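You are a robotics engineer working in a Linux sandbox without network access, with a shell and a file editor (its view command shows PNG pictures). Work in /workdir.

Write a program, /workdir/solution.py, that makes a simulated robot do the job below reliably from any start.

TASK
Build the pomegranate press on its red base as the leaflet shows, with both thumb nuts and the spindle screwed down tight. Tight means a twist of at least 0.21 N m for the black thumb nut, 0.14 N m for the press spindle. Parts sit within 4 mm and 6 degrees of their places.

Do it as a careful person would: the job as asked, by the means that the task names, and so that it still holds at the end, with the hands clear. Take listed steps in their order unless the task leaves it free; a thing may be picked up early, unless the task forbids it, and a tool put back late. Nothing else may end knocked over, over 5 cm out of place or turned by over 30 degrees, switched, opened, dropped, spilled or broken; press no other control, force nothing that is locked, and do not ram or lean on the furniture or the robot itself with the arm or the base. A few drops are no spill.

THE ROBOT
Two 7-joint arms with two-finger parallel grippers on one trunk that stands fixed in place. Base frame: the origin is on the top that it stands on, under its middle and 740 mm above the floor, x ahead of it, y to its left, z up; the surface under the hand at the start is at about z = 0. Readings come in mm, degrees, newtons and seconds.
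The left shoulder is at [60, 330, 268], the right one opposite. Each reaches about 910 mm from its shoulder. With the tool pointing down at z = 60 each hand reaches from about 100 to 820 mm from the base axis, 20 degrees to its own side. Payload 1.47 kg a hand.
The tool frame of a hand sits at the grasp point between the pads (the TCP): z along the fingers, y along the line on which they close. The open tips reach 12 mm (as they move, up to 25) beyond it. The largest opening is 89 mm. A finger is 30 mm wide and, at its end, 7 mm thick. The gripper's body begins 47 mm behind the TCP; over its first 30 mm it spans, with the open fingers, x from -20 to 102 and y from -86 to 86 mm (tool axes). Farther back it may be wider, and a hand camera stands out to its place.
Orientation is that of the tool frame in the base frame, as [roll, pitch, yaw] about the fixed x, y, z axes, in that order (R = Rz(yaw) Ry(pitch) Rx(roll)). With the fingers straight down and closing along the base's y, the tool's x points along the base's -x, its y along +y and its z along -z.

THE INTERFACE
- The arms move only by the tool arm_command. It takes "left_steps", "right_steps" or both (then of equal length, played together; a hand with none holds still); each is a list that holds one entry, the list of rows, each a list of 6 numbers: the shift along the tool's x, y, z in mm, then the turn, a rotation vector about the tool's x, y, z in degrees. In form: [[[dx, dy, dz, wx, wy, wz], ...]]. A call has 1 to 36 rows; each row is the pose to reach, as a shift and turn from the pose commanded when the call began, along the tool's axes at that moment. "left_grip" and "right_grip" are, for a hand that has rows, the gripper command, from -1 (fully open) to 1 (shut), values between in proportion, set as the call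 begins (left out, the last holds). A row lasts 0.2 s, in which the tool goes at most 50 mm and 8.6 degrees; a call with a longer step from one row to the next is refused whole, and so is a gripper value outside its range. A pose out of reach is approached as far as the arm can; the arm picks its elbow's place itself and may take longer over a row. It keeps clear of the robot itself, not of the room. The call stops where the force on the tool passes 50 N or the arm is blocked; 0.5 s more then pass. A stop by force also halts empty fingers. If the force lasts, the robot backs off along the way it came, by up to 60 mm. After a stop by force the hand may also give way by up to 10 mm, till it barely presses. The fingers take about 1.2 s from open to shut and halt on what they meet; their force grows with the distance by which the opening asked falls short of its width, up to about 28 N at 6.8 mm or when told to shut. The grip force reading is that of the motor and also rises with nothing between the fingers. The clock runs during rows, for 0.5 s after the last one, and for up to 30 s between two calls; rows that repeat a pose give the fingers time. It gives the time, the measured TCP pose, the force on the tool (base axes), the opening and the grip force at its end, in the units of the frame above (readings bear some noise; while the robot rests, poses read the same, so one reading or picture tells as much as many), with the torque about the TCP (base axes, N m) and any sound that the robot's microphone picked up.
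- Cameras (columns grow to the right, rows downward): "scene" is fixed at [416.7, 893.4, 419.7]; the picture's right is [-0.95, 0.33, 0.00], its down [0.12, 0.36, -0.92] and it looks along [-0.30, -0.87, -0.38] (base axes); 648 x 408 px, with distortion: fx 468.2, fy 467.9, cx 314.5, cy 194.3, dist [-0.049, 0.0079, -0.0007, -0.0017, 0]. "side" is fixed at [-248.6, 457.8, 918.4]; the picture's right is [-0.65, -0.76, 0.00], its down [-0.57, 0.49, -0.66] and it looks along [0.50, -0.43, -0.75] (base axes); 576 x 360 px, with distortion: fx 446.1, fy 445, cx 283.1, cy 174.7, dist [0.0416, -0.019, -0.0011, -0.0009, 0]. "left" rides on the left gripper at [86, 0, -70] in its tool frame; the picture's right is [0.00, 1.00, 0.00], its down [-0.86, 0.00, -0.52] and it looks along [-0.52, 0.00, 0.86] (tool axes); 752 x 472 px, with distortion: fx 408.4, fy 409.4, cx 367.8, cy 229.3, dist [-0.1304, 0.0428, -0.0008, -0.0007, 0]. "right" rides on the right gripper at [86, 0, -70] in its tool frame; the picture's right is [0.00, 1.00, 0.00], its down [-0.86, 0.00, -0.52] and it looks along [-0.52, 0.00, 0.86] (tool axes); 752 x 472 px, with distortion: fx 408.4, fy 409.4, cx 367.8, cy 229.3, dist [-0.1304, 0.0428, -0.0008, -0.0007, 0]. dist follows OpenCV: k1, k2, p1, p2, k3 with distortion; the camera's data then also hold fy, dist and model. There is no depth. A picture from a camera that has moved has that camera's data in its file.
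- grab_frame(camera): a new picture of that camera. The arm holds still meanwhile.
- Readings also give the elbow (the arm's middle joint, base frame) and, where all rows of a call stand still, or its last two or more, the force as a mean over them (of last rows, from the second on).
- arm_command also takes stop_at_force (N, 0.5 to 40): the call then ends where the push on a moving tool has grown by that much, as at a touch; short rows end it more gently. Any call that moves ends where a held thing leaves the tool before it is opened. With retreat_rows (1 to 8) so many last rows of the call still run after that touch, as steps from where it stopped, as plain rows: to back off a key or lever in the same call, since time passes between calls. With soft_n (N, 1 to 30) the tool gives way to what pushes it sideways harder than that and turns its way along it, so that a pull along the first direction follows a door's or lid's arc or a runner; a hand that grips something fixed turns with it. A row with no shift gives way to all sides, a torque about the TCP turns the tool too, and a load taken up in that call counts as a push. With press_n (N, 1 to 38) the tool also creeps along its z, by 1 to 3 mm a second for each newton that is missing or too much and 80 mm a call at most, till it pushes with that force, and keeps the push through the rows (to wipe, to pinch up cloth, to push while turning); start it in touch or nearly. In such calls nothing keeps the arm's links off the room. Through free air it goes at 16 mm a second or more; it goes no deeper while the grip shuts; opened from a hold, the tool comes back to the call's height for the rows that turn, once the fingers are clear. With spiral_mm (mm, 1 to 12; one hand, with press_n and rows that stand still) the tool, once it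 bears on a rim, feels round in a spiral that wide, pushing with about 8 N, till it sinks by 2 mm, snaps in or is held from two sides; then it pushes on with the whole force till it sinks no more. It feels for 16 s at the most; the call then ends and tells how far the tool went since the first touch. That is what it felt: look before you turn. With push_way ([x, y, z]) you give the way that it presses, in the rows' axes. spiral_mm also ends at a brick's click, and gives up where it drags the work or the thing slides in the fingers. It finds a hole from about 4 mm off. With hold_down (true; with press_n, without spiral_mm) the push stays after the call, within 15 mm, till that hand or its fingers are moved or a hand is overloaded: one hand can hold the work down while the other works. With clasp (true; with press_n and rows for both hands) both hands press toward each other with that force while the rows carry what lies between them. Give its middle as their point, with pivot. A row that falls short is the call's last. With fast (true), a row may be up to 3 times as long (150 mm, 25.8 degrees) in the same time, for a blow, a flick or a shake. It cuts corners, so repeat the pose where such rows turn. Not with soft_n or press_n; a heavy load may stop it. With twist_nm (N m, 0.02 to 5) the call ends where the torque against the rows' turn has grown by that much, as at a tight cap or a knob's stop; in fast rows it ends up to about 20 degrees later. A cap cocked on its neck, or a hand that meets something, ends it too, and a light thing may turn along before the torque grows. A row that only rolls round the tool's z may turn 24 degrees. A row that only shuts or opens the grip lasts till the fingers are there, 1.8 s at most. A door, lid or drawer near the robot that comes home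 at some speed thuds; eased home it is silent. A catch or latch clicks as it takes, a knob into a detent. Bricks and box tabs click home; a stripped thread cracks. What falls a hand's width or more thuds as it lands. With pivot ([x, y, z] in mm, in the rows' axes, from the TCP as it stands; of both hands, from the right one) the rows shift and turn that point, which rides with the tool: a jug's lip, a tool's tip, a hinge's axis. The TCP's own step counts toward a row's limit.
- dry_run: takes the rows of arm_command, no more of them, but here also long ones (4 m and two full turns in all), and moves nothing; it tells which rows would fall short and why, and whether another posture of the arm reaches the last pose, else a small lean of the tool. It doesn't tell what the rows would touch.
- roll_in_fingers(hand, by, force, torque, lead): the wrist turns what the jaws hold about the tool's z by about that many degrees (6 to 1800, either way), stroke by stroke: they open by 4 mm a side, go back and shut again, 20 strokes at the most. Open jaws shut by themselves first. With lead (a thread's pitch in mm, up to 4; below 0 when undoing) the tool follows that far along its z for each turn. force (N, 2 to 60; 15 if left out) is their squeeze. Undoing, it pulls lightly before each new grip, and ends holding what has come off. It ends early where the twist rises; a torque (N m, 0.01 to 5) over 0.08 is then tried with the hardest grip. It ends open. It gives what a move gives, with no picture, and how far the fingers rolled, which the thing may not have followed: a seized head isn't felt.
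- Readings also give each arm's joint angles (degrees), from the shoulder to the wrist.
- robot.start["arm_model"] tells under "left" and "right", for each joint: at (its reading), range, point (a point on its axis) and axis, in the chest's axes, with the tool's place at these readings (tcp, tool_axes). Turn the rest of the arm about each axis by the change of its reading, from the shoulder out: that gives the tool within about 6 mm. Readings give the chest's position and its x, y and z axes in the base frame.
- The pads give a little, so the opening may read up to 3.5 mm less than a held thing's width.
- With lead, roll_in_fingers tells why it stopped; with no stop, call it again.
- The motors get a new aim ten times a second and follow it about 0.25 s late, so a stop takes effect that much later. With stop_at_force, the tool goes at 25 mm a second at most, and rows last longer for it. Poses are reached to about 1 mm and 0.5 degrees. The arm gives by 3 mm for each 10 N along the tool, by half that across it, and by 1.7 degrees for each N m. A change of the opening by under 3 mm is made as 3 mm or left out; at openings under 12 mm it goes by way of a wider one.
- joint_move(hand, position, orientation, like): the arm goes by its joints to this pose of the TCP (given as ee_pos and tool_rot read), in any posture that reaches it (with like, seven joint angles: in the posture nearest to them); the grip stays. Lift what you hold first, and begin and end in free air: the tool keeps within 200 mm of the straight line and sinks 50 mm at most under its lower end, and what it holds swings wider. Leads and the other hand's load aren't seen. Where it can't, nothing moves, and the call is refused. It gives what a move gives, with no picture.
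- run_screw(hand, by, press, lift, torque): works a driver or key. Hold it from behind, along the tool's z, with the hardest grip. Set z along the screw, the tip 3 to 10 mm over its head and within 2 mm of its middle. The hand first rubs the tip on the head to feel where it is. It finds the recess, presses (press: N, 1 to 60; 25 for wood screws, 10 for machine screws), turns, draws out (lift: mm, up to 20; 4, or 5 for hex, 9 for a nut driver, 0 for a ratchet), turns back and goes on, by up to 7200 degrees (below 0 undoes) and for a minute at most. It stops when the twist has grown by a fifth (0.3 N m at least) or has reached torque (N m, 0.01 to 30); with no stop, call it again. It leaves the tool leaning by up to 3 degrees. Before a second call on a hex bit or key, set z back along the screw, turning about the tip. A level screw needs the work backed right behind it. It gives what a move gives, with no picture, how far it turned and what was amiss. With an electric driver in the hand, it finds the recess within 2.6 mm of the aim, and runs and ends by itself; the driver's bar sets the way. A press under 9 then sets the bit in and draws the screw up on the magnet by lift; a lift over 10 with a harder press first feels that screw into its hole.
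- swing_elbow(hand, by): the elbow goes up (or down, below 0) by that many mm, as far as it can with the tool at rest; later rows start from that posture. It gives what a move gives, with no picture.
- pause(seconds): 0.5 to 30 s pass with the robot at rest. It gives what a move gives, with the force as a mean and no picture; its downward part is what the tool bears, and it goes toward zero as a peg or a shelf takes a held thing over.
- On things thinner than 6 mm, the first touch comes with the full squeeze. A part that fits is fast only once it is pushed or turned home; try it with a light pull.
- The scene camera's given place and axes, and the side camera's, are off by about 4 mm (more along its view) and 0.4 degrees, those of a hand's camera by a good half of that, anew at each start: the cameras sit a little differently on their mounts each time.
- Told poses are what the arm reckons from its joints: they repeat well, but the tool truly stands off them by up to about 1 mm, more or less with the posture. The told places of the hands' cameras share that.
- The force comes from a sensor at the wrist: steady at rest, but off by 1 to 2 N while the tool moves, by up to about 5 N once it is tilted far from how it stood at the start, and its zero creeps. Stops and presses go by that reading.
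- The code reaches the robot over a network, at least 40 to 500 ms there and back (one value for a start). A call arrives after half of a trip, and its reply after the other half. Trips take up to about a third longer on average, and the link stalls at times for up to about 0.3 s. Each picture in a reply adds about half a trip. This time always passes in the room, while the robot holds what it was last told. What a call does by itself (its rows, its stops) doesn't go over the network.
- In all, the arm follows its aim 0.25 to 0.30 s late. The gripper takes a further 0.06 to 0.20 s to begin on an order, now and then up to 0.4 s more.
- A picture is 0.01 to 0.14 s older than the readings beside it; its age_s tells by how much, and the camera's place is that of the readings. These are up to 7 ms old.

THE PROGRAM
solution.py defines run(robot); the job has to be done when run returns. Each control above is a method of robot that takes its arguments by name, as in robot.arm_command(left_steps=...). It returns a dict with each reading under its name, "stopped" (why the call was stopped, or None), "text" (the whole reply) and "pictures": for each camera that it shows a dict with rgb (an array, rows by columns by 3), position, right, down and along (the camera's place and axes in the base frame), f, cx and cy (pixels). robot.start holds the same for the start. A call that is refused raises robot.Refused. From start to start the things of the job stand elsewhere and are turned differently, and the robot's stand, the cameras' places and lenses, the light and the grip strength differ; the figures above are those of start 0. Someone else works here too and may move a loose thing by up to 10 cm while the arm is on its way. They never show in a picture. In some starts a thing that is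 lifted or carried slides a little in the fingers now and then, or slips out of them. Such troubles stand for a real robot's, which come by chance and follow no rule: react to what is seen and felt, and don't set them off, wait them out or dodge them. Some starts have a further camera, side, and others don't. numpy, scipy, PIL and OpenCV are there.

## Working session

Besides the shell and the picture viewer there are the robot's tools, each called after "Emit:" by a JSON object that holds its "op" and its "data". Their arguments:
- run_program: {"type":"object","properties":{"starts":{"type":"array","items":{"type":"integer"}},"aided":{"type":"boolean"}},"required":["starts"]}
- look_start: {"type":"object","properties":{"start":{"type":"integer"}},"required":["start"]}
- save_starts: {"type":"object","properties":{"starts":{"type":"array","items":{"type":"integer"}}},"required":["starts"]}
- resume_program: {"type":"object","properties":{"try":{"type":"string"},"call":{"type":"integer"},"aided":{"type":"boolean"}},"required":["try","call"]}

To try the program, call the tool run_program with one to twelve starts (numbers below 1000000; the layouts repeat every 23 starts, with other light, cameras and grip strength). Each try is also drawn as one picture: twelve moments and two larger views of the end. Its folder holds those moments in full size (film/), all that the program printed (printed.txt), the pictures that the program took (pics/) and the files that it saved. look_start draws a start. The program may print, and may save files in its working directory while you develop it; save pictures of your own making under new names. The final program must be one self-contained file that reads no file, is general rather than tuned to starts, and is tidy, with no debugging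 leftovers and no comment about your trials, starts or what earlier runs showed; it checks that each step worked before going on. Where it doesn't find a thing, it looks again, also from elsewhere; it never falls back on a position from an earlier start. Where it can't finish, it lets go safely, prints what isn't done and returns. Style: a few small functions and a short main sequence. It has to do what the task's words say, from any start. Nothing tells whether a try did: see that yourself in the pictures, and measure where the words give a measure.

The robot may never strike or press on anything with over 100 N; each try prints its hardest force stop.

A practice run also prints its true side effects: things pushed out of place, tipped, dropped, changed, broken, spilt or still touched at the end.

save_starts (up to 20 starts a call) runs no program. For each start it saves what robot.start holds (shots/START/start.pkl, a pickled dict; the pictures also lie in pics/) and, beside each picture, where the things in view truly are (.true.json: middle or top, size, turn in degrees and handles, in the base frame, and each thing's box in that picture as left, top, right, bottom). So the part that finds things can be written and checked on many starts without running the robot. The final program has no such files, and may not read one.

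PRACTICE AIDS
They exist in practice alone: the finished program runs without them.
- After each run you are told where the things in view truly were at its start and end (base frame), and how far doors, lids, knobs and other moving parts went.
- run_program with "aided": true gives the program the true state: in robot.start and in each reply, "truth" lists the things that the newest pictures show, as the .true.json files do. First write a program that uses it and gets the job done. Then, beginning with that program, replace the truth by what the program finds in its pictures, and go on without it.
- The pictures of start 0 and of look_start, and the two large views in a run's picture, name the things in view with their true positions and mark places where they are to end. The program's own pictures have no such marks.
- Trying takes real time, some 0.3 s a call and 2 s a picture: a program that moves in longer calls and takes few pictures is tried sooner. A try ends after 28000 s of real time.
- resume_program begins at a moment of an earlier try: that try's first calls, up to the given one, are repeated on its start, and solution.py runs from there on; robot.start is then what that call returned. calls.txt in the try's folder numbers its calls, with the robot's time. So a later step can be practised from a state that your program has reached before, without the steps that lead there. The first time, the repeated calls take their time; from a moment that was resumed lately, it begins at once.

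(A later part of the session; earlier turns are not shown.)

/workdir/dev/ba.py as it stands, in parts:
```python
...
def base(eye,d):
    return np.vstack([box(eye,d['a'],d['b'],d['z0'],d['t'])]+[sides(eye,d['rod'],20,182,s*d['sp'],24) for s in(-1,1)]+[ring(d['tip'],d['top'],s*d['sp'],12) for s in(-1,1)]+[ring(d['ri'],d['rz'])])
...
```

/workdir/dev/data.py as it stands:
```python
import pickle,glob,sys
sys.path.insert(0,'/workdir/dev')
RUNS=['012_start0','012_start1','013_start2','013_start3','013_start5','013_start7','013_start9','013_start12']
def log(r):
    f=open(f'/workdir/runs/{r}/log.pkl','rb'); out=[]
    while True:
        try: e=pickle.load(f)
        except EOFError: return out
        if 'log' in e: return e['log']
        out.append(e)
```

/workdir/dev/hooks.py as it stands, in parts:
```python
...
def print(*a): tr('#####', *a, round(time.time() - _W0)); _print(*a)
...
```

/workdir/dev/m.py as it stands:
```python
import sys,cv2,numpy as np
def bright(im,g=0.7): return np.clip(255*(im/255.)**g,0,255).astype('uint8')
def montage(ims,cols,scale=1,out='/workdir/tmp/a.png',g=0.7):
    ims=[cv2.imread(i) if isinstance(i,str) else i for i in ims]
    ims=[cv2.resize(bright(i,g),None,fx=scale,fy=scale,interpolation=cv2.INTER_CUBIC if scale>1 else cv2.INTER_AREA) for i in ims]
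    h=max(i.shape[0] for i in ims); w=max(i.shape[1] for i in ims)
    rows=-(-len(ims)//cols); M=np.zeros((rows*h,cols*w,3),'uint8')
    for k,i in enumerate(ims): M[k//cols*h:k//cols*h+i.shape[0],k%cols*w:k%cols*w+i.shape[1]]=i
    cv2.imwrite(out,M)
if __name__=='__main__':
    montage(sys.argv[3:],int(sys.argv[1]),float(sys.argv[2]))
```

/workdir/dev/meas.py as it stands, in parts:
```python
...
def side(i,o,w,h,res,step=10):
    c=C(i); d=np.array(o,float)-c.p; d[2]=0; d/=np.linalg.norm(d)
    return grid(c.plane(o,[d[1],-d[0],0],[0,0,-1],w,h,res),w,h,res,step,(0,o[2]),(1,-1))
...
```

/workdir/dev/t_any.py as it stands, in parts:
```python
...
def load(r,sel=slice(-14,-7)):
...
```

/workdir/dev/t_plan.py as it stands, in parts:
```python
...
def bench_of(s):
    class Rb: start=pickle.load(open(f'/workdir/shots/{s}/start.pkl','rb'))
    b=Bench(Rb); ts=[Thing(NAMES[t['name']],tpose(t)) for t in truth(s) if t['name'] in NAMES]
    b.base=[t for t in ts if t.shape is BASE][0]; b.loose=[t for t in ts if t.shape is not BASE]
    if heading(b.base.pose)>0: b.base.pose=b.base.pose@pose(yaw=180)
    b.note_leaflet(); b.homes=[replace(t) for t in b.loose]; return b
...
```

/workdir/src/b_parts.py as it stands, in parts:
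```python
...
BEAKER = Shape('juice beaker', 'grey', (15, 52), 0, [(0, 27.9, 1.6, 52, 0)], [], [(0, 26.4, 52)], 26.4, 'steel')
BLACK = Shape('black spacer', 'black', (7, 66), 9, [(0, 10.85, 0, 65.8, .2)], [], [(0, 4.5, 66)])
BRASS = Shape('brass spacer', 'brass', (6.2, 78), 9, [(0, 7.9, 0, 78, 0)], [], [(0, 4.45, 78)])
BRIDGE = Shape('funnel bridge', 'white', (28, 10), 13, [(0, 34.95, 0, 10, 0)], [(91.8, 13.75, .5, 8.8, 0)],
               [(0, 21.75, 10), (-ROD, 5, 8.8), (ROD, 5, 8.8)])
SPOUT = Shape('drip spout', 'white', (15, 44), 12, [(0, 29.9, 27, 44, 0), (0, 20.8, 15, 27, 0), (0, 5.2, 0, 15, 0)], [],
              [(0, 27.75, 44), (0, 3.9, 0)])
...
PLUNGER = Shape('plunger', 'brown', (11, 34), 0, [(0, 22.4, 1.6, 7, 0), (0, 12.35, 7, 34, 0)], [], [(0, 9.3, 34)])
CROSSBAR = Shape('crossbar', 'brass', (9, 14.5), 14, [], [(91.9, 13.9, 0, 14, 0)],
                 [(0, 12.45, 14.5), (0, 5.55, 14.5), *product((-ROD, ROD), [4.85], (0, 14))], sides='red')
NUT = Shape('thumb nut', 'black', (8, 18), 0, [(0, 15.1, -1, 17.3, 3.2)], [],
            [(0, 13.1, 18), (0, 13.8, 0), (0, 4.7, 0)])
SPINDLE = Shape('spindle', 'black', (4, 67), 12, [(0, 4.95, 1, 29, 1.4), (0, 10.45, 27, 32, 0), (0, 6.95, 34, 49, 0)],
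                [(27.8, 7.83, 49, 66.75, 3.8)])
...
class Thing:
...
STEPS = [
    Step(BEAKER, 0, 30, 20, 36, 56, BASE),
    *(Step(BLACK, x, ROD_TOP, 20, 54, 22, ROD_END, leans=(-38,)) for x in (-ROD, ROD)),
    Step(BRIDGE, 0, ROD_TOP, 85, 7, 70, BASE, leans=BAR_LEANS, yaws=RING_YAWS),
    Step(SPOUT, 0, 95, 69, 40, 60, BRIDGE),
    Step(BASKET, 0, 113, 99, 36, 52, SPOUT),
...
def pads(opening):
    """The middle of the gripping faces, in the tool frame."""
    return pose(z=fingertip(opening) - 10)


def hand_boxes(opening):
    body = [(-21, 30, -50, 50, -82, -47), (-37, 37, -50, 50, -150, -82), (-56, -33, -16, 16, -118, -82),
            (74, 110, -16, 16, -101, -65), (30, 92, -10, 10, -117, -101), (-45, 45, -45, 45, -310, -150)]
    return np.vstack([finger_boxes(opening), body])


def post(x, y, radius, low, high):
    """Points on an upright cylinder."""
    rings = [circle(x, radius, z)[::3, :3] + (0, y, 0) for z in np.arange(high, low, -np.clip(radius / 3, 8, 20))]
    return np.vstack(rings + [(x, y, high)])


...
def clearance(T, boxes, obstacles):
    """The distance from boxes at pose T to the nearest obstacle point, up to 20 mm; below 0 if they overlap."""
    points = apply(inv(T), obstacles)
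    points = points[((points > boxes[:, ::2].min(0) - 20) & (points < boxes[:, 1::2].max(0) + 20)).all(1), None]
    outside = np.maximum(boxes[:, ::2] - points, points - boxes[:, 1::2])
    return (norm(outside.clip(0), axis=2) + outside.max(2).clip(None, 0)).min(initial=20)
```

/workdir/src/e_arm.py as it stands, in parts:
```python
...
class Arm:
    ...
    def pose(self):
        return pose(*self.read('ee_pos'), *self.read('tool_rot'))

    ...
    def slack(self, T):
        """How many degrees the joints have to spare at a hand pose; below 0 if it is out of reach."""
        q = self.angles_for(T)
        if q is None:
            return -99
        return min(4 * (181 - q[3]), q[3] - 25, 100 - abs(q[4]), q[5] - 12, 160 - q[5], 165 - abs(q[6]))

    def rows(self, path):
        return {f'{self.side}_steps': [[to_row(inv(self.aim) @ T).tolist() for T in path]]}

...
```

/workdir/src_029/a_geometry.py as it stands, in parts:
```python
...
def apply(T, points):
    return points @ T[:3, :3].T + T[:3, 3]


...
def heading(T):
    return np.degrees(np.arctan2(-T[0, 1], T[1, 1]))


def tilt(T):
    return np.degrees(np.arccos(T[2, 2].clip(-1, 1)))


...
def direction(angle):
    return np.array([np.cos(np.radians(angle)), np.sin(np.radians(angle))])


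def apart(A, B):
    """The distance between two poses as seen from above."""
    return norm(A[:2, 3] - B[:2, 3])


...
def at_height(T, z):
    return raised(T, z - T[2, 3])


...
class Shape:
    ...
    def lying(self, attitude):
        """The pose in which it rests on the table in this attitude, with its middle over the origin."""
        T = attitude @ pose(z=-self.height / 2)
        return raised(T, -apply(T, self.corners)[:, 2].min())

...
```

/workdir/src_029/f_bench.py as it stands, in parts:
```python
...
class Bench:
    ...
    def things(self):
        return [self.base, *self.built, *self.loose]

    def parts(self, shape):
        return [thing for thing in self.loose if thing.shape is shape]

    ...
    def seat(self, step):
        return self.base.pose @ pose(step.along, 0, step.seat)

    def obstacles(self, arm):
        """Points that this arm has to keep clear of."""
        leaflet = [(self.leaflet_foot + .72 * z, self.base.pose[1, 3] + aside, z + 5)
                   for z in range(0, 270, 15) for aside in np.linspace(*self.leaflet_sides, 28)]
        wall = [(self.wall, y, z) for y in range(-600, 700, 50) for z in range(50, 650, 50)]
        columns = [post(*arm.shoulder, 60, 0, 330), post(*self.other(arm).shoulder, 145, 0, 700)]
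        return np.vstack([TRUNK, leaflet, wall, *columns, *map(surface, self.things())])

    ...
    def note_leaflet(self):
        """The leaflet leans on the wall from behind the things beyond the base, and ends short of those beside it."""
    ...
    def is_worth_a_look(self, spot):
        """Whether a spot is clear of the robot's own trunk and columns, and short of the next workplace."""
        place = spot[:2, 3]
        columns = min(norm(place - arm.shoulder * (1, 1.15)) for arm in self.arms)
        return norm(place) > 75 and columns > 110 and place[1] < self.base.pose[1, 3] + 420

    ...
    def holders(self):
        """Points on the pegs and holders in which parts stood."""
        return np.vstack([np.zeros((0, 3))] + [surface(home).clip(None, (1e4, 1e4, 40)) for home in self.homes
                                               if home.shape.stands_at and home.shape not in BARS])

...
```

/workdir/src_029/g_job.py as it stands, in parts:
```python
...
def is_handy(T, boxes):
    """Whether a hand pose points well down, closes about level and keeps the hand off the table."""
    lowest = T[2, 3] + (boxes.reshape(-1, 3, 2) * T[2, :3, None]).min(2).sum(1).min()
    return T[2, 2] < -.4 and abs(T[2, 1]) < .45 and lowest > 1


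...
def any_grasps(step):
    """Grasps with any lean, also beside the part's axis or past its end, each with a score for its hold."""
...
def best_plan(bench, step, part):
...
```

```bash
cd /workdir && cat dev/t_plan2.py; ls dev; python3 - <<'EOF'
import glob,json,re
fs=sorted(glob.glob('runs/029_start111/pics/*.json'))
for f in fs:
    n=int(f.split('/')[-1][:3])
    if n>300 and n<420:
        j=json.load(open(f)); print(f.split('/')[-1], [round(v) for v in j['position']], [round(v,2) for v in j['along']])
print(j.keys())
EOF
```

```text
from t_plan import *
rng=np.random.default_rng(int(sys.argv[1]))
CASES=[(9,180,0,(325,210)),(9,180,0,(300,300)),(9,180,0,(300,-60)),(0,180,0,(23,-79)),(0,180,0,(200,-120)),(5,180,0,(130,30))] if sys.argv[2:] else [(1,90,0,(380,-90)),(7,90,0,(330,0)),(7,90,0,(350,-130)),(10,90,0,(340,190)),(10,180,0,(350,130)),(0,90,0,(220,-150)),(4,180,0,(260,-120)),(4,48,0,(300,-100)),(5,90,0,(120,90)),(6,110,0,(130,150)),(12,94,0,(330,-80)),(9,0,0,(260,240)),(3,0,0,(300,300)),(3,0,0,(250,-60))]
for k,tip,spin,(x,y) in CASES:
    b=bench_of(int(sys.argv[1]))
    for st in STEPS[:k+1]:
        if not b.parts(st.shape): p=Thing(st.shape,pose())
        else: p=min(b.parts(st.shape),key=lambda t:apart(t.pose,b.seat(st))); b.loose.remove(p)
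        if st is not STEPS[k]: p.pose=b.seat(st); b.built.append(p)
    st=STEPS[k]; yaw=rng.uniform(0,360) if st.shape not in BARS else -38 if x==325 else 10
    p=Thing(st.shape,pose(x,y)@st.shape.lying(pose(pitch=tip,yaw=yaw)@pose(yaw=90 if st.shape is SPINDLE else 0)),True)
    out=f'{st.shape.name} {tip} yaw {yaw:.0f}:'
    for n in range(4):
        t0=time.time(); b.loose.append(p); b.note_leaflet(); b.loose.remove(p)
        try: P=best_plan(b,st,p)
        except Trouble as t: out+=' NONE'; break
        W=b.base.pose@P.site; pad=(P.grasp@pads(st.width))[:3,3]
        out+=f" | {P.arm.side[0]} s{P.score:.0f} hand {180-tilt(p.pose@P.grasp):.0f}->{180-tilt(W@P.grasp):.0f} pad {np.hypot(*pad[:2]):.0f},{pad[2]:.0f} to {W[:3,3].astype(int)} tilt {tilt(W):.0f} {time.time()-t0:.0f}s"
        if P.step is st: break
        if st.shape is not SPINDLE: W=raised(W,-5)
        p=Thing(st.shape,W@st.shape.flip if st.shape in REVERSIBLE and tilt(W)>90 else W,True)
    print(out,flush=True)
aided1.py
aided2.py
aided3.py
ba.py
build.sh
cam.py
cams.py
collect.py
data.py
e1.py
e2.py
e3.py
e4.py
fing.py
fing2.py
hooks.py
kin.py
lib.py
m.py
meas.py
p_any.py
p_any2.py
p_dims.py
plan_off.py
seg.sh
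sheet.py
sub.py
summ.py
t_any.py
t_any3.py
t_any4.py
t_base.py
t_bias.py
t_crop.py
t_cross.py
t_dims.py
t_drop.py
t_ends.py
t_find.py
t_fit.py
t_fp.py
t_grip.py
t_held.py
t_inv.py
t_leaf.py
t_ov.py
t_pic.py
t_plan.py
t_plan2.py
t_rods.py
t_slip.py
t_slip2.py
t_slip3.py
t_sp.py
t_sp2.py
t_sp3.py
t_sp4.py
t_top.py
t_x.py
tr.sh
x_drop.py
x_flip.py
x_full.py
x_grip.py
x_inject.py
x_ins.py
x_probe.py
x_smoke.py
303_left.json [264, 191, 348] [-0.13, -0.5, -0.86]
306_left.json [265, 191, 241] [-0.13, -0.5, -0.86]
318_left.json [168, 115, 381] [0.39, -0.03, -0.92]
325_left.json [157, 82, 148] [-0.36, 0.62, -0.69]
328_left.json [156, 82, 119] [-0.36, 0.62, -0.69]
331_left.json [156, 82, 92] [-0.36, 0.62, -0.69]
338_left.json [157, 82, 321] [-0.36, 0.62, -0.69]
348_left.json [268, 131, 399] [-0.11, -0.0, -0.99]
351_left.json [469, 150, 400] [-0.11, -0.0, -0.99]
354_left.json [399, 370, 399] [-0.11, -0.0, -0.99]
358_right.json [262, -24, 401] [-0.09, 0.05, -0.99]
362_right.json [451, -36, 401] [-0.07, 0.08, -0.99]
366_right.json [272, -224, 400] [-0.09, 0.05, -0.99]
369_right.json [380, -347, 401] [-0.0, 0.1, -0.99]
374_left.json [95, 159, 370] [0.52, 0.0, -0.86]
377_left.json [328, 25, 370] [-0.26, 0.45, -0.86]
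380_left.json [328, 295, 370] [-0.26, -0.45, -0.85]
384_left.json [90, 65, 370] [0.52, 0.0, -0.86]
387_left.json [324, -70, 369] [-0.26, 0.45, -0.85]
390_left.json [324, 200, 370] [-0.26, -0.45, -0.85]
394_left.json [-24, 127, 370] [0.45, 0.26, -0.86]
397_left.json [188, 70, 370] [-0.26, 0.45, -0.86]
400_left.json [245, 283, 370] [-0.45, -0.26, -0.85]
405_left.json [313, 170, 399] [-0.1, -0.0, -0.99]
408_left.json [513, 190, 399] [-0.11, 0.0, -0.99]
411_left.json [443, 410, 400] [-0.1, -0.0, -0.99]
415_right.json [307, 16, 400] [-0.09, 0.05, -0.99]
419_right.json [496, 4, 401] [-0.07, 0.08, -0.99]
dict_keys(['position', 'right', 'down', 'along', 'f', 'cx', 'cy', 'fy', 'dist', 'model', 'age_s'])
```

```bash
cd /workdir && cat dev/t_plan.py; python3 - <<'EOF'
import cv2,numpy as np
ims=[cv2.imread(f'runs/029_start111/pics/{n}_left.png') for n in ('338','348','394','397')]
cv2.imwrite('tmp/a.png',np.vstack([np.hstack(ims[:2]),np.hstack(ims[2:])]))
EOF
```

```text
from lib import *
import json,time
def truth(s):
    T={}
    for f in glob.glob(f'/workdir/shots/{s}/pics/*.true.json'):
        for t in json.load(open(f))['things']: T[t['name'],tuple(t['centre'])]=t
    return list(T.values())
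def bench_of(s):
    class Rb: start=pickle.load(open(f'/workdir/shots/{s}/start.pkl','rb'))
    b=Bench(Rb); ts=[Thing(NAMES[t['name']],tpose(t)) for t in truth(s) if t['name'] in NAMES]
    b.base=[t for t in ts if t.shape is BASE][0]; b.loose=[t for t in ts if t.shape is not BASE]
    if heading(b.base.pose)>0: b.base.pose=b.base.pose@pose(yaw=180)
    b.note_leaflet(); b.homes=[replace(t) for t in b.loose]; return b
def one(s):
    b=bench_of(s); out=[]
    for st in STEPS:
        if not b.parts(st.shape): out.append(st.shape.name[:5]+' ?'); continue
        p=min(b.parts(st.shape),key=lambda t:apart(t.pose,b.seat(st))); b.loose.remove(p)
        try:
            P=best_plan(b,st,p); sc,g,a=P.score,P.grasp,P.arm; b.inspector=a
            out.append(f"{st.shape.name.split()[-1][:2]} {a.side[0]}{round(tilt(g@pose(pitch=180)))}:{sc:.0f}"+(f"({(g@pads(st.width))[0,3]:.0f})" if abs((g@pads(st.width))[0,3])>1 else '')+('!' if sc<0 else ''))
        except Trouble: out.append(st.shape.name[:5]+' NONE')
        p.pose=b.seat(st); b.built.append(p)
    print(s,b.base.pose[:2,3],round(heading(b.base.pose)),' '.join(out),flush=True)
if __name__=='__main__':
    for s in map(int,sys.argv[1:]): one(s)
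```

View /workdir/tmp/a.png

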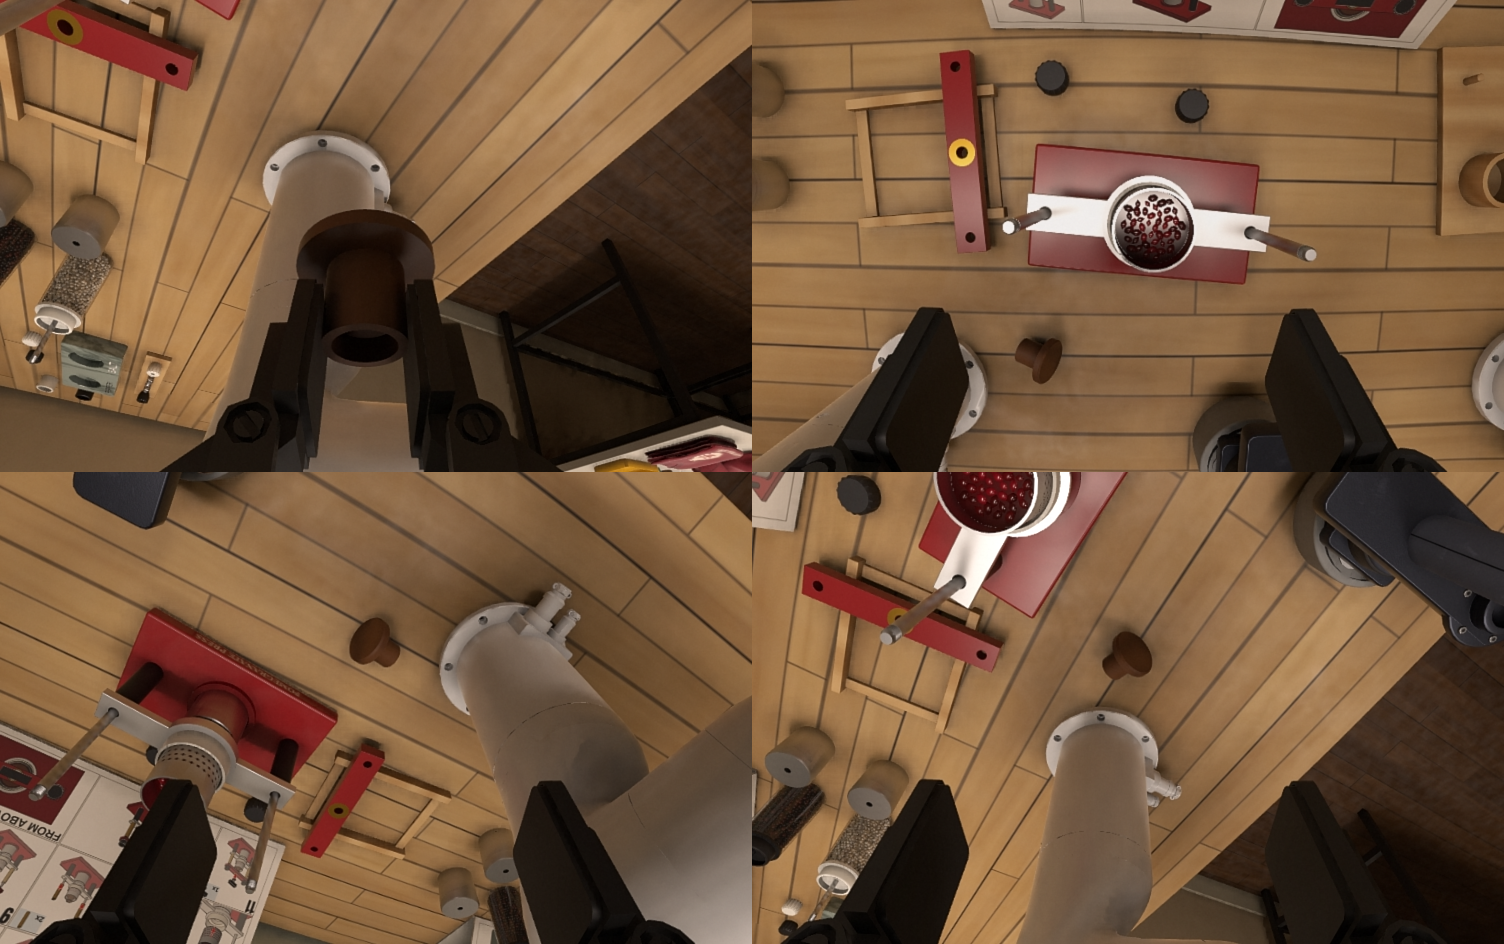

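```bash
cd /workdir/dev && cat lib.py | head -30; ls ../shots | tr '\n' ' '; cat > t_near.py <<'EOF'
from t_plan import *
def staged(s,k):
    b=bench_of(s)
    for st in STEPS[:k+1]:
        if not b.parts(st.shape): p=Thing(st.shape,pose())
        else: p=min(b.parts(st.shape),key=lambda t:apart(t.pose,b.seat(st))); b.loose.remove(p)
        if st is not STEPS[k]: p.pose=b.seat(st); b.built.append(p)
    return b
if __name__=='__main__':
    b=staged(19,6); st=STEPS[6]; arm=b.arms[1]
    p=Thing(st.shape,pose(102,211)@st.shape.lying(pose(pitch=110,yaw=95)),True)
    obs=np.vstack([b.obstacles(arm),b.holders()])
    spins=np.array([pose(yaw=y) for y in range(0,360,15)]); rows=[]
    for g,hold in any_grasps(st):
        for T in p.pose@spins@g:
            if is_handy(T,hand_boxes(25)):
                rows.append((clearance(T,hand_boxes(41),obs),[round(arm.slack(at_height(T,z))) for z in (T[2,3],80,150,220,290)],round(hold,1),T[:3,2].round(2),round(heading(T)),(g@pads(25))[:3,3].round(1)))
    print(len(rows))
    for r in sorted(rows,key=lambda r:-min(r[0],r[1][0]))[:25]: print(r)
EOF
python3 t_near.py
```

```text
import sys,glob,pickle,os; sys.path.insert(0,'/workdir/dev')
for f in sorted(glob.glob('/workdir/src/*.py')): exec(compile(open(f).read(),f,'exec'))
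from data import *
from m import montage
np.set_printoptions(precision=2,suppress=True,linewidth=200)
NAMES={'red press base':BASE,'steel juice beaker':BEAKER,'black spacer':BLACK,'brass spacer':BRASS,'funnel bridge':BRIDGE,'white drip spout':SPOUT,'seed basket':BASKET,'wooden plunger':PLUNGER,'red crossbar':CROSSBAR,'black thumb nut':NUT,'press spindle':SPINDLE,'steel mill crown':CROWN}
def tpose(t): return pose(*t['centre'][:2],t['foot_top_z'][0],yaw=t['yaw'])
def mounts(L):
    return {h:[camera_mount(e['pic'],e['w']) for e in L if e['hand']==h and e['w']>85][0] if 0 else camera_mount(*[(e['pic'],e['w']) for e in L if e['hand']==h][0]) for h in('left','right')}
def view(e,M): return View(e['pic'],pose(*e['pos'],*e['rpy']),M[e['hand']],e['w'])
def draw(v,items,crop=150,scale=2):
    im=cv2.resize(np.ascontiguousarray(v.lens['rgb'][...,::-1]),None,fx=scale,fy=scale,interpolation=cv2.INTER_CUBIC); U=[]
    for E in items:
        if not len(E): continue
        u=(v.pixels(E[:,:3])+.5)*scale-.5; U.append(u)
        for a in u: cv2.circle(im,(int(round(a[0])),int(round(a[1]))),1,(0,255,0),-1)
    if crop and U:
        u=np.vstack(U); c=((u.min(0)+u.max(0))/2).astype(int); k=crop*scale; im=np.pad(im,((k,k),(k,k),(0,0)))[c[1]:c[1]+2*k,c[0]:c[0]+2*k]
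    return im
_log=log
def log(r):
    L=_log(r)
    if r[:3] not in('012','013'): return L
    for h in('left','right'):
        E=[e for e in L if e['hand']==h]; C=[pose(*e['pos'],*e['rpy'])@CAMERA for e in E]
        R=[np.array([e['pic'][k] for k in('right','down','along')]).T for e in E]
        d=np.median([e['pic']['position']-c[:3,3] for e,c in zip(E,C)],0)
        w=Rotation.from_rotvec(np.median([Rotation.from_matrix(r_@c[:3,:3].T).as_rotvec() for r_,c in zip(R,C)],0))
        for e,r_ in zip(E,R):
            T=np.eye(4); T[:3,:3]=(w.inv()*Rotation.from_matrix(r_)).as_matrix(); T[:3,3]=e['pic']['position']-d; T=T@inv(CAMERA)
0 1 10 11 12 13 14 15 16 17 18 19 2 20 21 22 23 24 3 4 5 6 7 8 9 114
(np.float64(20.0), [-8, 5, 39, 60, 50], np.float64(-5.6), array([-0.03,  0.34, -0.94]), 95, array([-8.,  0., 37.]))
(np.float64(-9.706263828271801), [-8, -7, -6, -6, -5], np.float64(-5.6), array([-0.03,  0.34, -0.94]), -85, array([ 8.,  0., 37.]))
(np.float64(20.0), [-20, -6, 32, 61, 51], np.float64(-2.6), array([-0.24,  0.16, -0.96]), 90, array([-8. ,  0. , 32.3]))
(np.float64(20.0), [-20, -6, 31, 61, 51], np.float64(-5.8), array([-0.24,  0.16, -0.96]), 90, array([-12. ,   0. ,  32.3]))
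(np.float64(-2.519049879518832), [-20, -6, 23, 23, 22], np.float64(-2.6), array([-0.24,  0.16, -0.96]), -90, array([ 8. ,  0. , 32.3]))
(np.float64(-4.271318461506439), [-20, -6, 24, 23, 23], np.float64(-5.8), array([-0.24,  0.16, -0.96]), -90, array([12. ,  0. , 32.3]))
(np.float64(17.93887443179213), [-23, -9, 30, 60, 51], np.float64(-6.8), array([-0.24,  0.16, -0.96]), 90, array([-12.,   0.,  37.]))
(np.float64(-4.512904230187786), [-23, -9, 25, 24, 23], np.float64(-6.8), array([-0.24,  0.16, -0.96]), -90, array([12.,  0., 37.]))
(np.float64(19.070983506755514), [-24, -8, 30, 60, 51], np.float64(-5.6), array([-0.24,  0.16, -0.96]), 90, array([-8.,  0., 37.]))
(np.float64(-4.512904230187786), [-24, -8, 24, 23, 23], np.float64(-5.6), array([-0.24,  0.16, -0.96]), -90, array([ 8.,  0., 37.]))
(np.float64(-29.455439889281678), [-29, -42, -21, -1, 0], np.float64(-5.8), array([ 0.08, -0.86, -0.5 ]), 95, array([-12. ,   0. ,  27.6]))
(np.float64(-29.455439889281692), [-24, -39, -19, -2, 0], np.float64(-6.1), array([ 0.08, -0.86, -0.5 ]), 95, array([-8. ,  0. , 32.3]))
(np.float64(-31.86475552768198), [-28, -43, -22, -1, 0], np.float64(-3.6), array([ 0.08, -0.86, -0.5 ]), 95, array([-8. ,  0. , 27.6]))
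(np.float64(-33.46657045173359), [-7, -22, -10, 22, 19], np.float64(-5.8), array([-0.12, -0.87, -0.48]), 90, array([-12. ,   0. ,  27.6]))
(np.float64(-35.07722241939774), [-30, -43, -23, 0, -1], np.float64(-5.8), array([ 0.27, -0.84, -0.48]), 100, array([-12. ,   0. ,  27.6]))
(np.float64(9.081947751073102), [-41, -23, 19, 59, 51], np.float64(-2.6), array([ 0.21,  0.2 , -0.96]), 100, array([-8. ,  0. , 32.3]))
(np.float64(7.0819477510730735), [-41, -24, 18, 59, 50], np.float64(-5.8), array([ 0.21,  0.2 , -0.96]), 100, array([-12. ,   0. ,  32.3]))
(np.float64(-7.689345470879857), [-41, -23, 3, 2, 1], np.float64(-2.6), array([ 0.21,  0.2 , -0.96]), -80, array([ 8. ,  0. , 32.3]))
(np.float64(-4.846552913982379), [-41, -24, 4, 3, 2], np.float64(-5.8), array([ 0.21,  0.2 , -0.96]), -80, array([12. ,  0. , 32.3]))
(np.float64(9.648910829523192), [-43, -24, 19, 61, 53], np.float64(-2.6), array([-0.02,  0.17, -0.98]), 95, array([-8. ,  0. , 32.3]))
(np.float64(-5.181501603096876), [-43, -24, -3, -3, -3], np.float64(-2.6), array([-0.02,  0.17, -0.98]), -85, array([ 8. ,  0. , 32.3]))
(np.float64(7.913976866527644), [-44, -25, 19, 61, 53], np.float64(-5.8), array([-0.02,  0.17, -0.98]), 95, array([-12. ,   0. ,  32.3]))
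(np.float64(-3.1815016030968764), [-44, -25, -3, -3, -3], np.float64(-5.8), array([-0.02,  0.17, -0.98]), -85, array([12. ,  0. , 32.3]))
(np.float64(4.999256561803577), [-45, -26, 17, 58, 50], np.float64(-5.6), array([ 0.21,  0.2 , -0.96]), 100, array([-8.,  0., 37.]))
(np.float64(2.9992565618036053), [-45, -27, 17, 57, 50], np.float64(-6.8), array([ 0.21,  0.2 , -0.96]), 100, array([-12.,   0.,  37.]))
```

```bash
cd /workdir && python3 - <<'EOF'
import glob,json,re
for run,lo,hi in (('029_start101',25,150),):
  fs=sorted(glob.glob(f'runs/{run}/pics/*.json'))
  for f in fs:
    n=int(f.split('/')[-1].split('_')[0])
    if lo<n<hi:
        j=json.load(open(f)); print(f.split('/')[-1], [round(v) for v in j['position']], [round(v,2) for v in j['along']])
EOF
python3 - <<'EOF'
import glob,json,re
fs=sorted(glob.glob(f'/workdir/runs/029_start109/pics/*.json'),key=lambda f:int(f.split('/')[-1].split('_')[0]))
o=[]
for f in fs:
    n=int(f.split('/')[-1].split('_')[0])
    if 480<n<860:
        j=json.load(open(f)); o.append(f.split('/')[-1][:-5]+str([round(v) for v in j['position']]))
print(' '.join(o))
EOF
```

```text
028_right.json [271, -225, 401] [-0.09, 0.05, -0.99]
031_right.json [380, -348, 400] [0.0, 0.11, -0.99]
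036_right.json [165, 114, 382] [0.4, 0.01, -0.92]
045_right.json [194, -151, 135] [-0.3, -0.82, -0.48]
048_right.json [195, -151, 92] [-0.3, -0.82, -0.48]
052_right.json [194, -150, 64] [-0.3, -0.82, -0.48]
060_right.json [219, -151, 294] [-0.3, -0.82, -0.49]
066_right.json [125, 112, 296] [0.87, 0.04, -0.48]
077_left.json [268, 130, 399] [-0.11, 0.0, -0.99]
081_left.json [467, 150, 399] [-0.11, 0.0, -0.99]
084_left.json [397, 369, 399] [-0.1, 0.0, -0.99]
089_right.json [261, -25, 400] [-0.09, 0.06, -0.99]
093_right.json [450, -37, 400] [-0.07, 0.08, -0.99]
098_right.json [271, -225, 401] [-0.09, 0.06, -0.99]
101_right.json [380, -349, 401] [-0.0, 0.11, -0.99]
106_left.json [69, 120, 370] [0.52, 0.0, -0.86]
109_left.json [302, -15, 370] [-0.26, 0.45, -0.85]
113_left.json [303, 254, 370] [-0.26, -0.45, -0.85]
119_right.json [166, 113, 382] [0.39, 0.02, -0.92]
127_right.json [283, 190, 211] [-0.26, -0.45, -0.86]
130_right.json [283, 191, 166] [-0.26, -0.45, -0.86]
134_right.json [283, 191, 138] [-0.26, -0.45, -0.86]
141_right.json [283, 191, 348] [-0.26, -0.45, -0.86]
482_left[338, 328, 124] 485_left[339, 327, 97] 492_left[364, 328, 315] 497_left[268, 227, 316] 500_left[269, 227, 286] 504_left[269, 227, 272] 511_left[267, 232, 264] 517_left[269, 236, 259] 520_left[268, 236, 256] 526_left[269, 235, 255] 531_left[270, 233, 258] 537_left[270, 230, 260] 542_left[269, 228, 264] 549_left[268, 225, 265] 555_left[268, 220, 270] 561_left[269, 216, 296] 564_left[266, 214, 301] 568_left[264, 213, 286] 574_left[265, 220, 279] 579_left[266, 224, 276] 582_left[267, 224, 273] 588_left[267, 224, 273] 595_left[267, 224, 272] 602_left[268, 225, 271] 608_left[268, 225, 270] 614_left[268, 225, 269] 621_left[268, 225, 268] 629_left[269, 228, 284] 632_left[269, 227, 286] 636_left[269, 228, 270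] 643_left[268, 235, 260] 650_left[270, 237, 257] 653_left[270, 237, 255] 659_left[270, 236, 255] 666_left[271, 237, 254] 672_left[271, 238, 254] 678_left[271, 238, 253] 684_left[271, 238, 253] 690_left[271, 238, 253] 697_left[273, 239, 270] 701_left[271, 237, 273] 705_left[271, 236, 264] 712_left[270, 236, 258] 718_left[269, 240, 250] 721_left[270, 240, 247] 728_left[270, 241, 246] 734_left[271, 241, 244] 739_left[270, 240, 245] 747_left[269, 237, 249] 753_left[268, 233, 255] 758_left[268, 230, 260] 774_left[267, 130, 399] 777_left[468, 150, 400] 781_left[398, 370, 400] 785_right[261, -24, 400] 789_right[451, -37, 400] 793_right[271, -225, 400] 796_right[380, -349, 400] 800_left[175, 147, 381] 807_left[342, 326, 157] 810_left[340, 326, 125] 813_left[341, 326, 96] 820_left[367, 326, 315] 825_left[231, 42, 315] 828_left[231, 42, 287] 832_left[230, 42, 271] 835_left[231, 42, 266] 843_left[175, 149, 381] 850_left[426, 256, 156] 853_left[425, 255, 126] 856_left[425, 256, 98]
```

```bash
cd /workdir && cat > tmp/mont.py <<'EOF'
import sys,glob,cv2,numpy as np
run,cols,scale=sys.argv[1],int(sys.argv[2]),float(sys.argv[3]); ims=[]
for n in sys.argv[4:]:
    f=[g for g in glob.glob(f'/workdir/runs/{run}/pics/*.png') if int(g.split('/')[-1].split('_')[0])==int(n)][0]
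    im=cv2.resize(cv2.imread(f),None,fx=scale,fy=scale,interpolation=cv2.INTER_AREA); cv2.putText(im,n,(5,20),0,.7,(0,255,255),2); ims.append(im)
while len(ims)%cols: ims.append(ims[0]*0)
cv2.imwrite('/workdir/tmp/a.png',np.vstack([np.hstack(ims[i:i+cols]) for i in range(0,len(ims),cols)]))
EOF
python3 tmp/mont.py 029_start101 3 .6 60 66 77 106 134 141; cp tmp/a.png tmp/b.png; python3 tmp/mont.py 029_start109 3 .7 504 511 526 561 582 643 690 739 758; sed -n 60,76p runs/029_start101/calls.txt | tr '\n' ';'
```

```text
60 117.3 s arm_command;61 121.6 s joint_move;62 125.6 s joint_move;63 126.6 s pause;64 126.7 s grab_frame;65 128.3 s joint_move;66 129.4 s pause;67 129.4 s grab_frame;68 131.3 s joint_move;69 132.4 s pause;70 132.5 s grab_frame;71 135.0 s joint_move;72 137.8 s joint_move;73 138.9 s pause;74 138.9 s grab_frame;75 141.0 s joint_move;76 142.6 s arm_command;
```

View /workdir/tmp/b.png

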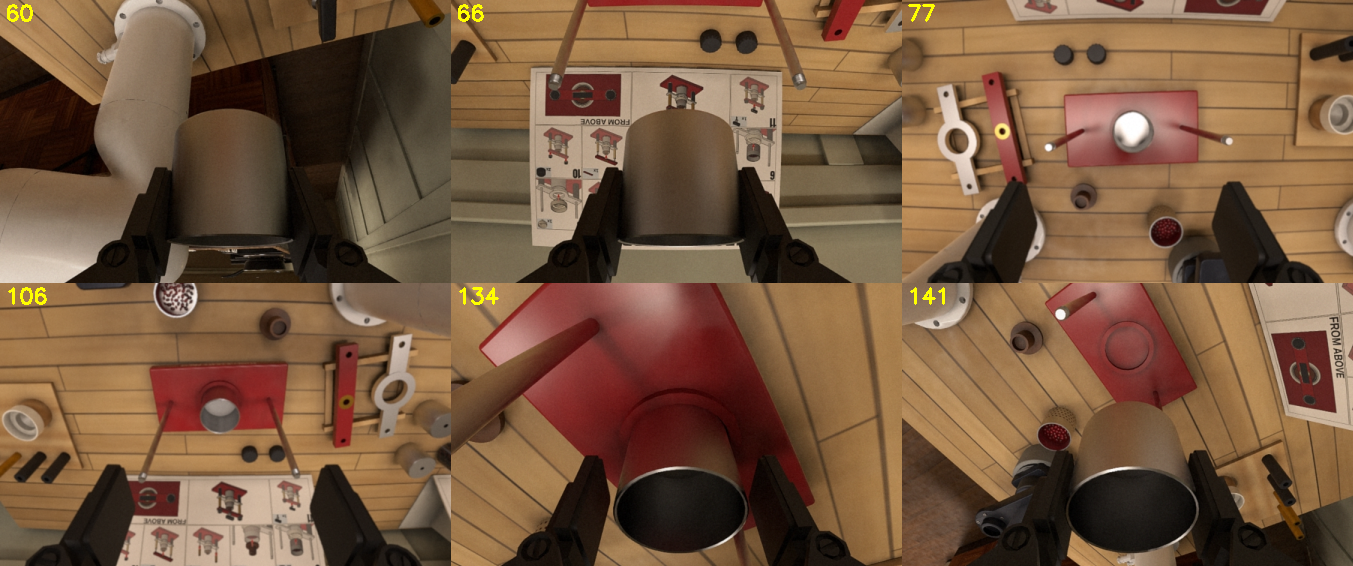

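View /workdir/tmp/a.png

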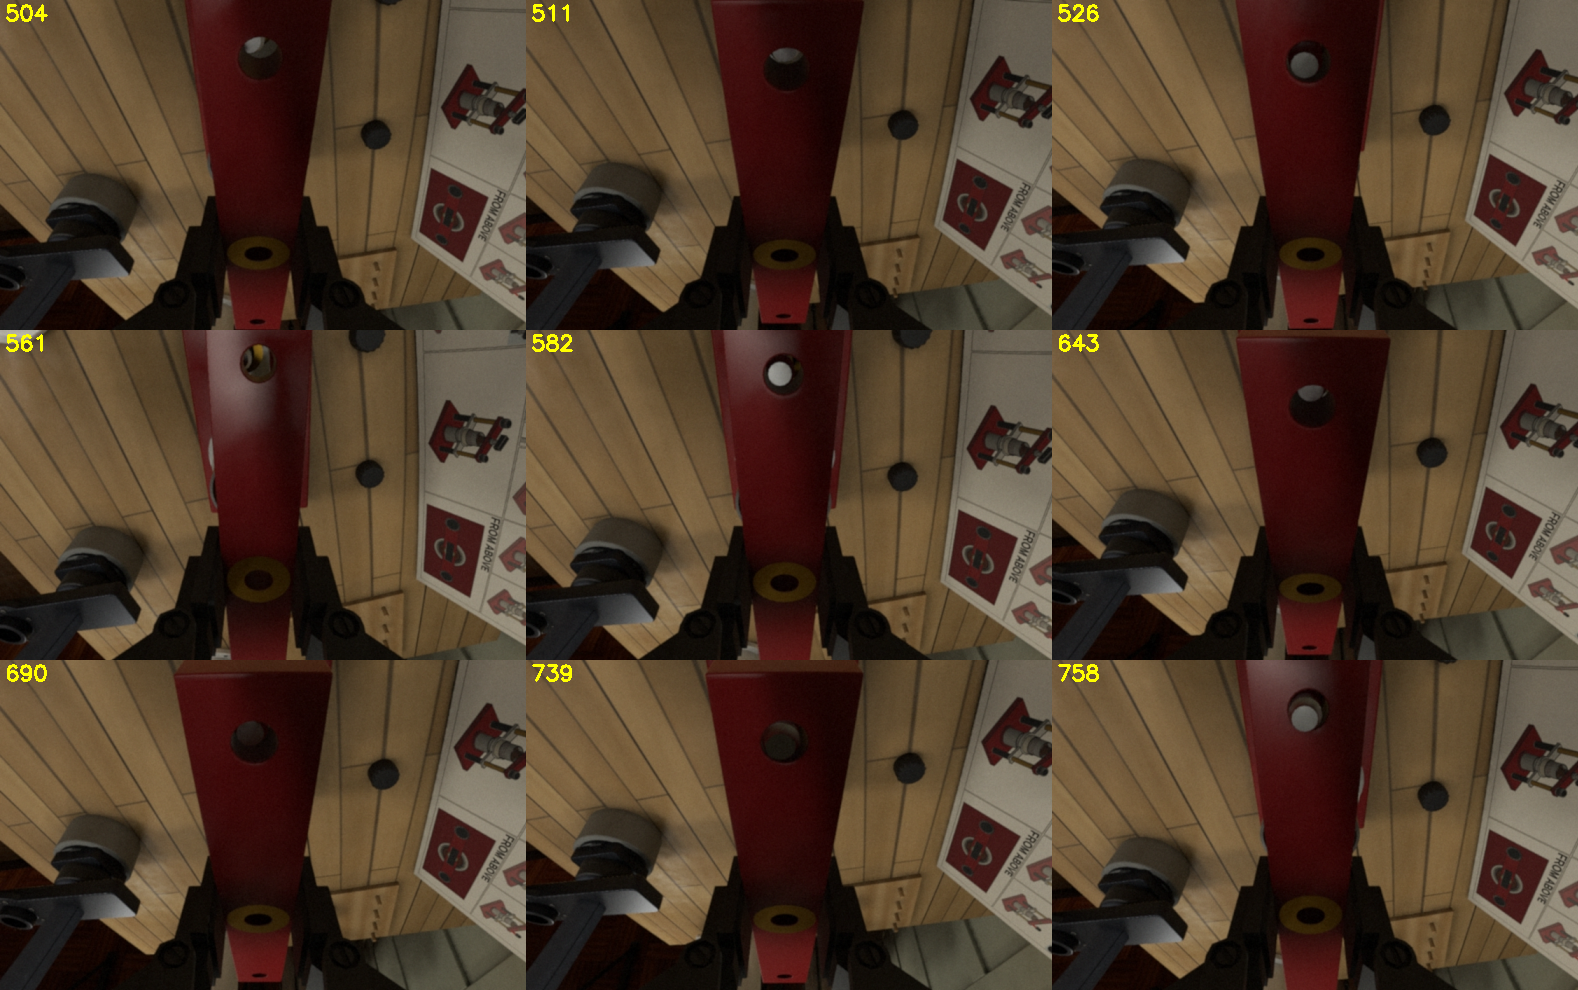

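```bash
cd /workdir/dev && cat > t_mc.py <<'EOF'
"""Planner coverage for dropped parts that roll until they meet something."""
from t_near import *
import os
ATT={BEAKER:[90,90,90,180],BLACK:[90],BRASS:[90],SPOUT:[48,48,180],PLUNGER:[110,110,180],NUT:[90,180,180],SPINDLE:[94],CROSSBAR:[0,180],BRIDGE:[0]}
def case(seed):
    rng=np.random.default_rng(seed); s=int(rng.integers(23)); k=[0,0,1,2,4,4,6,6,7,8,10,11,12,9,3][seed%15]
    b=staged(s,k); st=STEPS[k]; sh=st.shape
    hs=[h for h in b.homes if h.shape is sh and not any(apart(h.pose,t.pose)<3 for t in b.loose)]
    if not hs: return None
    home=hs[-1].pose[:2,3]; seat=b.seat(st)[:2,3]
    boards=[]
    for h in b.homes:
        if h.shape in (BLACK,BRASS,SPOUT,SPINDLE): boards.append(post(*h.pose[:2,3],28,0,9))
    solid=np.vstack([post(0,0,58,0,80),post(35,0,42,0,115),post(60,330,63,0,10),post(60,-330,63,0,10),*map(surface,b.things()),*boards,
                     [(b.leaflet_foot+15,b.base.pose[1,3]+a,0) for a in range(-260,200,8)]])
    for _ in range(100):
        tip=rng.choice(ATT[sh]); yaw=rng.uniform(0,360)
        at=home+(seat-home)*rng.choice([0,rng.uniform(0,1)])+rng.normal(0,40,2)
        L=sh.lying(pose(pitch=tip,yaw=yaw)@pose(yaw=90 if sh is SPINDLE else 0))
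        def hit(at):
            T=pose(*at)@L; P=apply(T,sh.corners); hull=cv2.convexHull(np.float32(P[:,:2])); near=solid[norm(solid[:,:2]-at,axis=1)<110]
            return any(cv2.pointPolygonTest(hull,(float(x),float(y)),True)>-1 for x,y,_ in near) or abs(apply(inv(b.base.pose),np.r_[at,0])[:2]/(105,57)).max()<1 or min(norm(at-c) for c in ((0,0),(60,330),(60,-330)))<60
        if not hit(at): break
    far=rng.exponential(120) if tip==90 else 0; way=direction(yaw+90); rolled=False
    while far>0:
        if hit(at+4*way): rolled=True; break
        at=at+4*way; far-=4
    return b,st,Thing(sh,pose(*at)@L,True),f'{seed} s{s} {sh.name} tip {tip} yaw {yaw:.0f} at {at.round()} {"touch" if rolled else ""} look={b.is_worth_a_look(pose(*at))}'
if __name__=='__main__':
    for seed in eval(sys.argv[1]):
        c=case(seed)
        if not c: continue
        b,st,p,out=c; t0=time.time(); b.loose.append(p); b.note_leaflet(); b.loose.remove(p)
        try:
            P=best_plan(b,st,p); W=b.base.pose@P.site; T=p.pose@P.grasp
            room=clearance(T,hand_boxes(P.step.width+P.step.play),b.obstacles(P.arm))
            out+=f" | {P.arm.side[0]} s{P.score:.0f} room {room:.0f}{'!' if room<0 else ''} hand {180-tilt(T):.0f}->{180-tilt(W@P.grasp):.0f} tilt {tilt(W):.0f} w{P.step.width}"
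        except Trouble: out+=' NONE'
        print(out,f'{time.time()-t0:.0f}s',flush=True)
EOF
export OMP_NUM_THREADS=1 OPENBLAS_NUM_THREADS=1
(timeout 550 python3 t_mc.py 'range(0,150,2)' > ../tmp/mc0.txt 2>&1 &) ; timeout 550 python3 t_mc.py 'range(1,150,2)' > ../tmp/mc1.txt 2>&1; sleep 5; cat ../tmp/mc[01].txt | wc -l; cat ../tmp/mc[01].txt | grep -E 'NONE|!|False|Error' | sort -k3,4
```

```text
137
18 s20 black spacer tip 90 yaw 258 at [ 384. -182.] touch look=True | r s-13 room -5! hand 40->50 tilt 0 w22 18s
54 s7 brass spacer tip 90 yaw 187 at [ 443. -405.]  look=True NONE 15s
16 s12 juice beaker tip 90 yaw 155 at [ 140. -268.] touch look=True | r s-12 room -6! hand 52->40 tilt 0 w56 8s
30 s2 juice beaker tip 90 yaw 154 at [  55. -106.]  look=True | r s-12 room -6! hand 33->60 tilt 0 w56 10s
111 s10 plunger tip 110 yaw 61 at [205. 285.]  look=True NONE 3s
112 s4 plunger tip 180 yaw 117 at [139. 102.]  look=True NONE 2s
127 s11 plunger tip 110 yaw 75 at [113. 189.]  look=True NONE 3s
141 s8 plunger tip 180 yaw 359 at [ 80. 128.]  look=True NONE 2s
21 s6 plunger tip 180 yaw 218 at [87. 74.]  look=True NONE 3s
22 s17 plunger tip 110 yaw 307 at [ 76. 133.]  look=True NONE 4s
36 s8 plunger tip 110 yaw 193 at [109. 184.]  look=True NONE 4s
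37 s3 plunger tip 180 yaw 238 at [204. 219.]  look=True NONE 3s
51 s8 plunger tip 180 yaw 111 at [ 89. 111.]  look=True NONE 3s
52 s22 plunger tip 110 yaw 143 at [135.  44.]  look=True | r s-22 room -8! hand 60->50 tilt 0 w25 6s
6 s10 plunger tip 110 yaw 124 at [213. 160.]  look=True NONE 2s
66 s21 plunger tip 180 yaw 249 at [146. 143.]  look=True NONE 3s
67 s18 plunger tip 110 yaw 111 at [129. 155.]  look=True NONE 3s
7 s21 plunger tip 110 yaw 2 at [ 75. 221.]  look=True NONE 3s
81 s1 plunger tip 110 yaw 76 at [164.  60.]  look=True NONE 7s
82 s16 plunger tip 180 yaw 308 at [130. 148.]  look=True NONE 2s
96 s19 plunger tip 180 yaw 264 at [163. 203.]  look=True NONE 3s
97 s3 plunger tip 180 yaw 156 at [184. 148.]  look=True NONE 3s
42 s2 spindle tip 94 yaw 351 at [247. -37.]  look=True | r s-10 room -1! hand 34->60 tilt 0 w56 6s
56 s8 thumb nut tip 90 yaw 199 at [364.  76.]  look=True | l s-39 room -1! hand 30->60 tilt 180 w30 16s
85 s16 thumb nut tip 90 yaw 185 at [359. 100.] touch look=True | l s-42 room -4! hand 30->60 tilt 180 w30 12s
```

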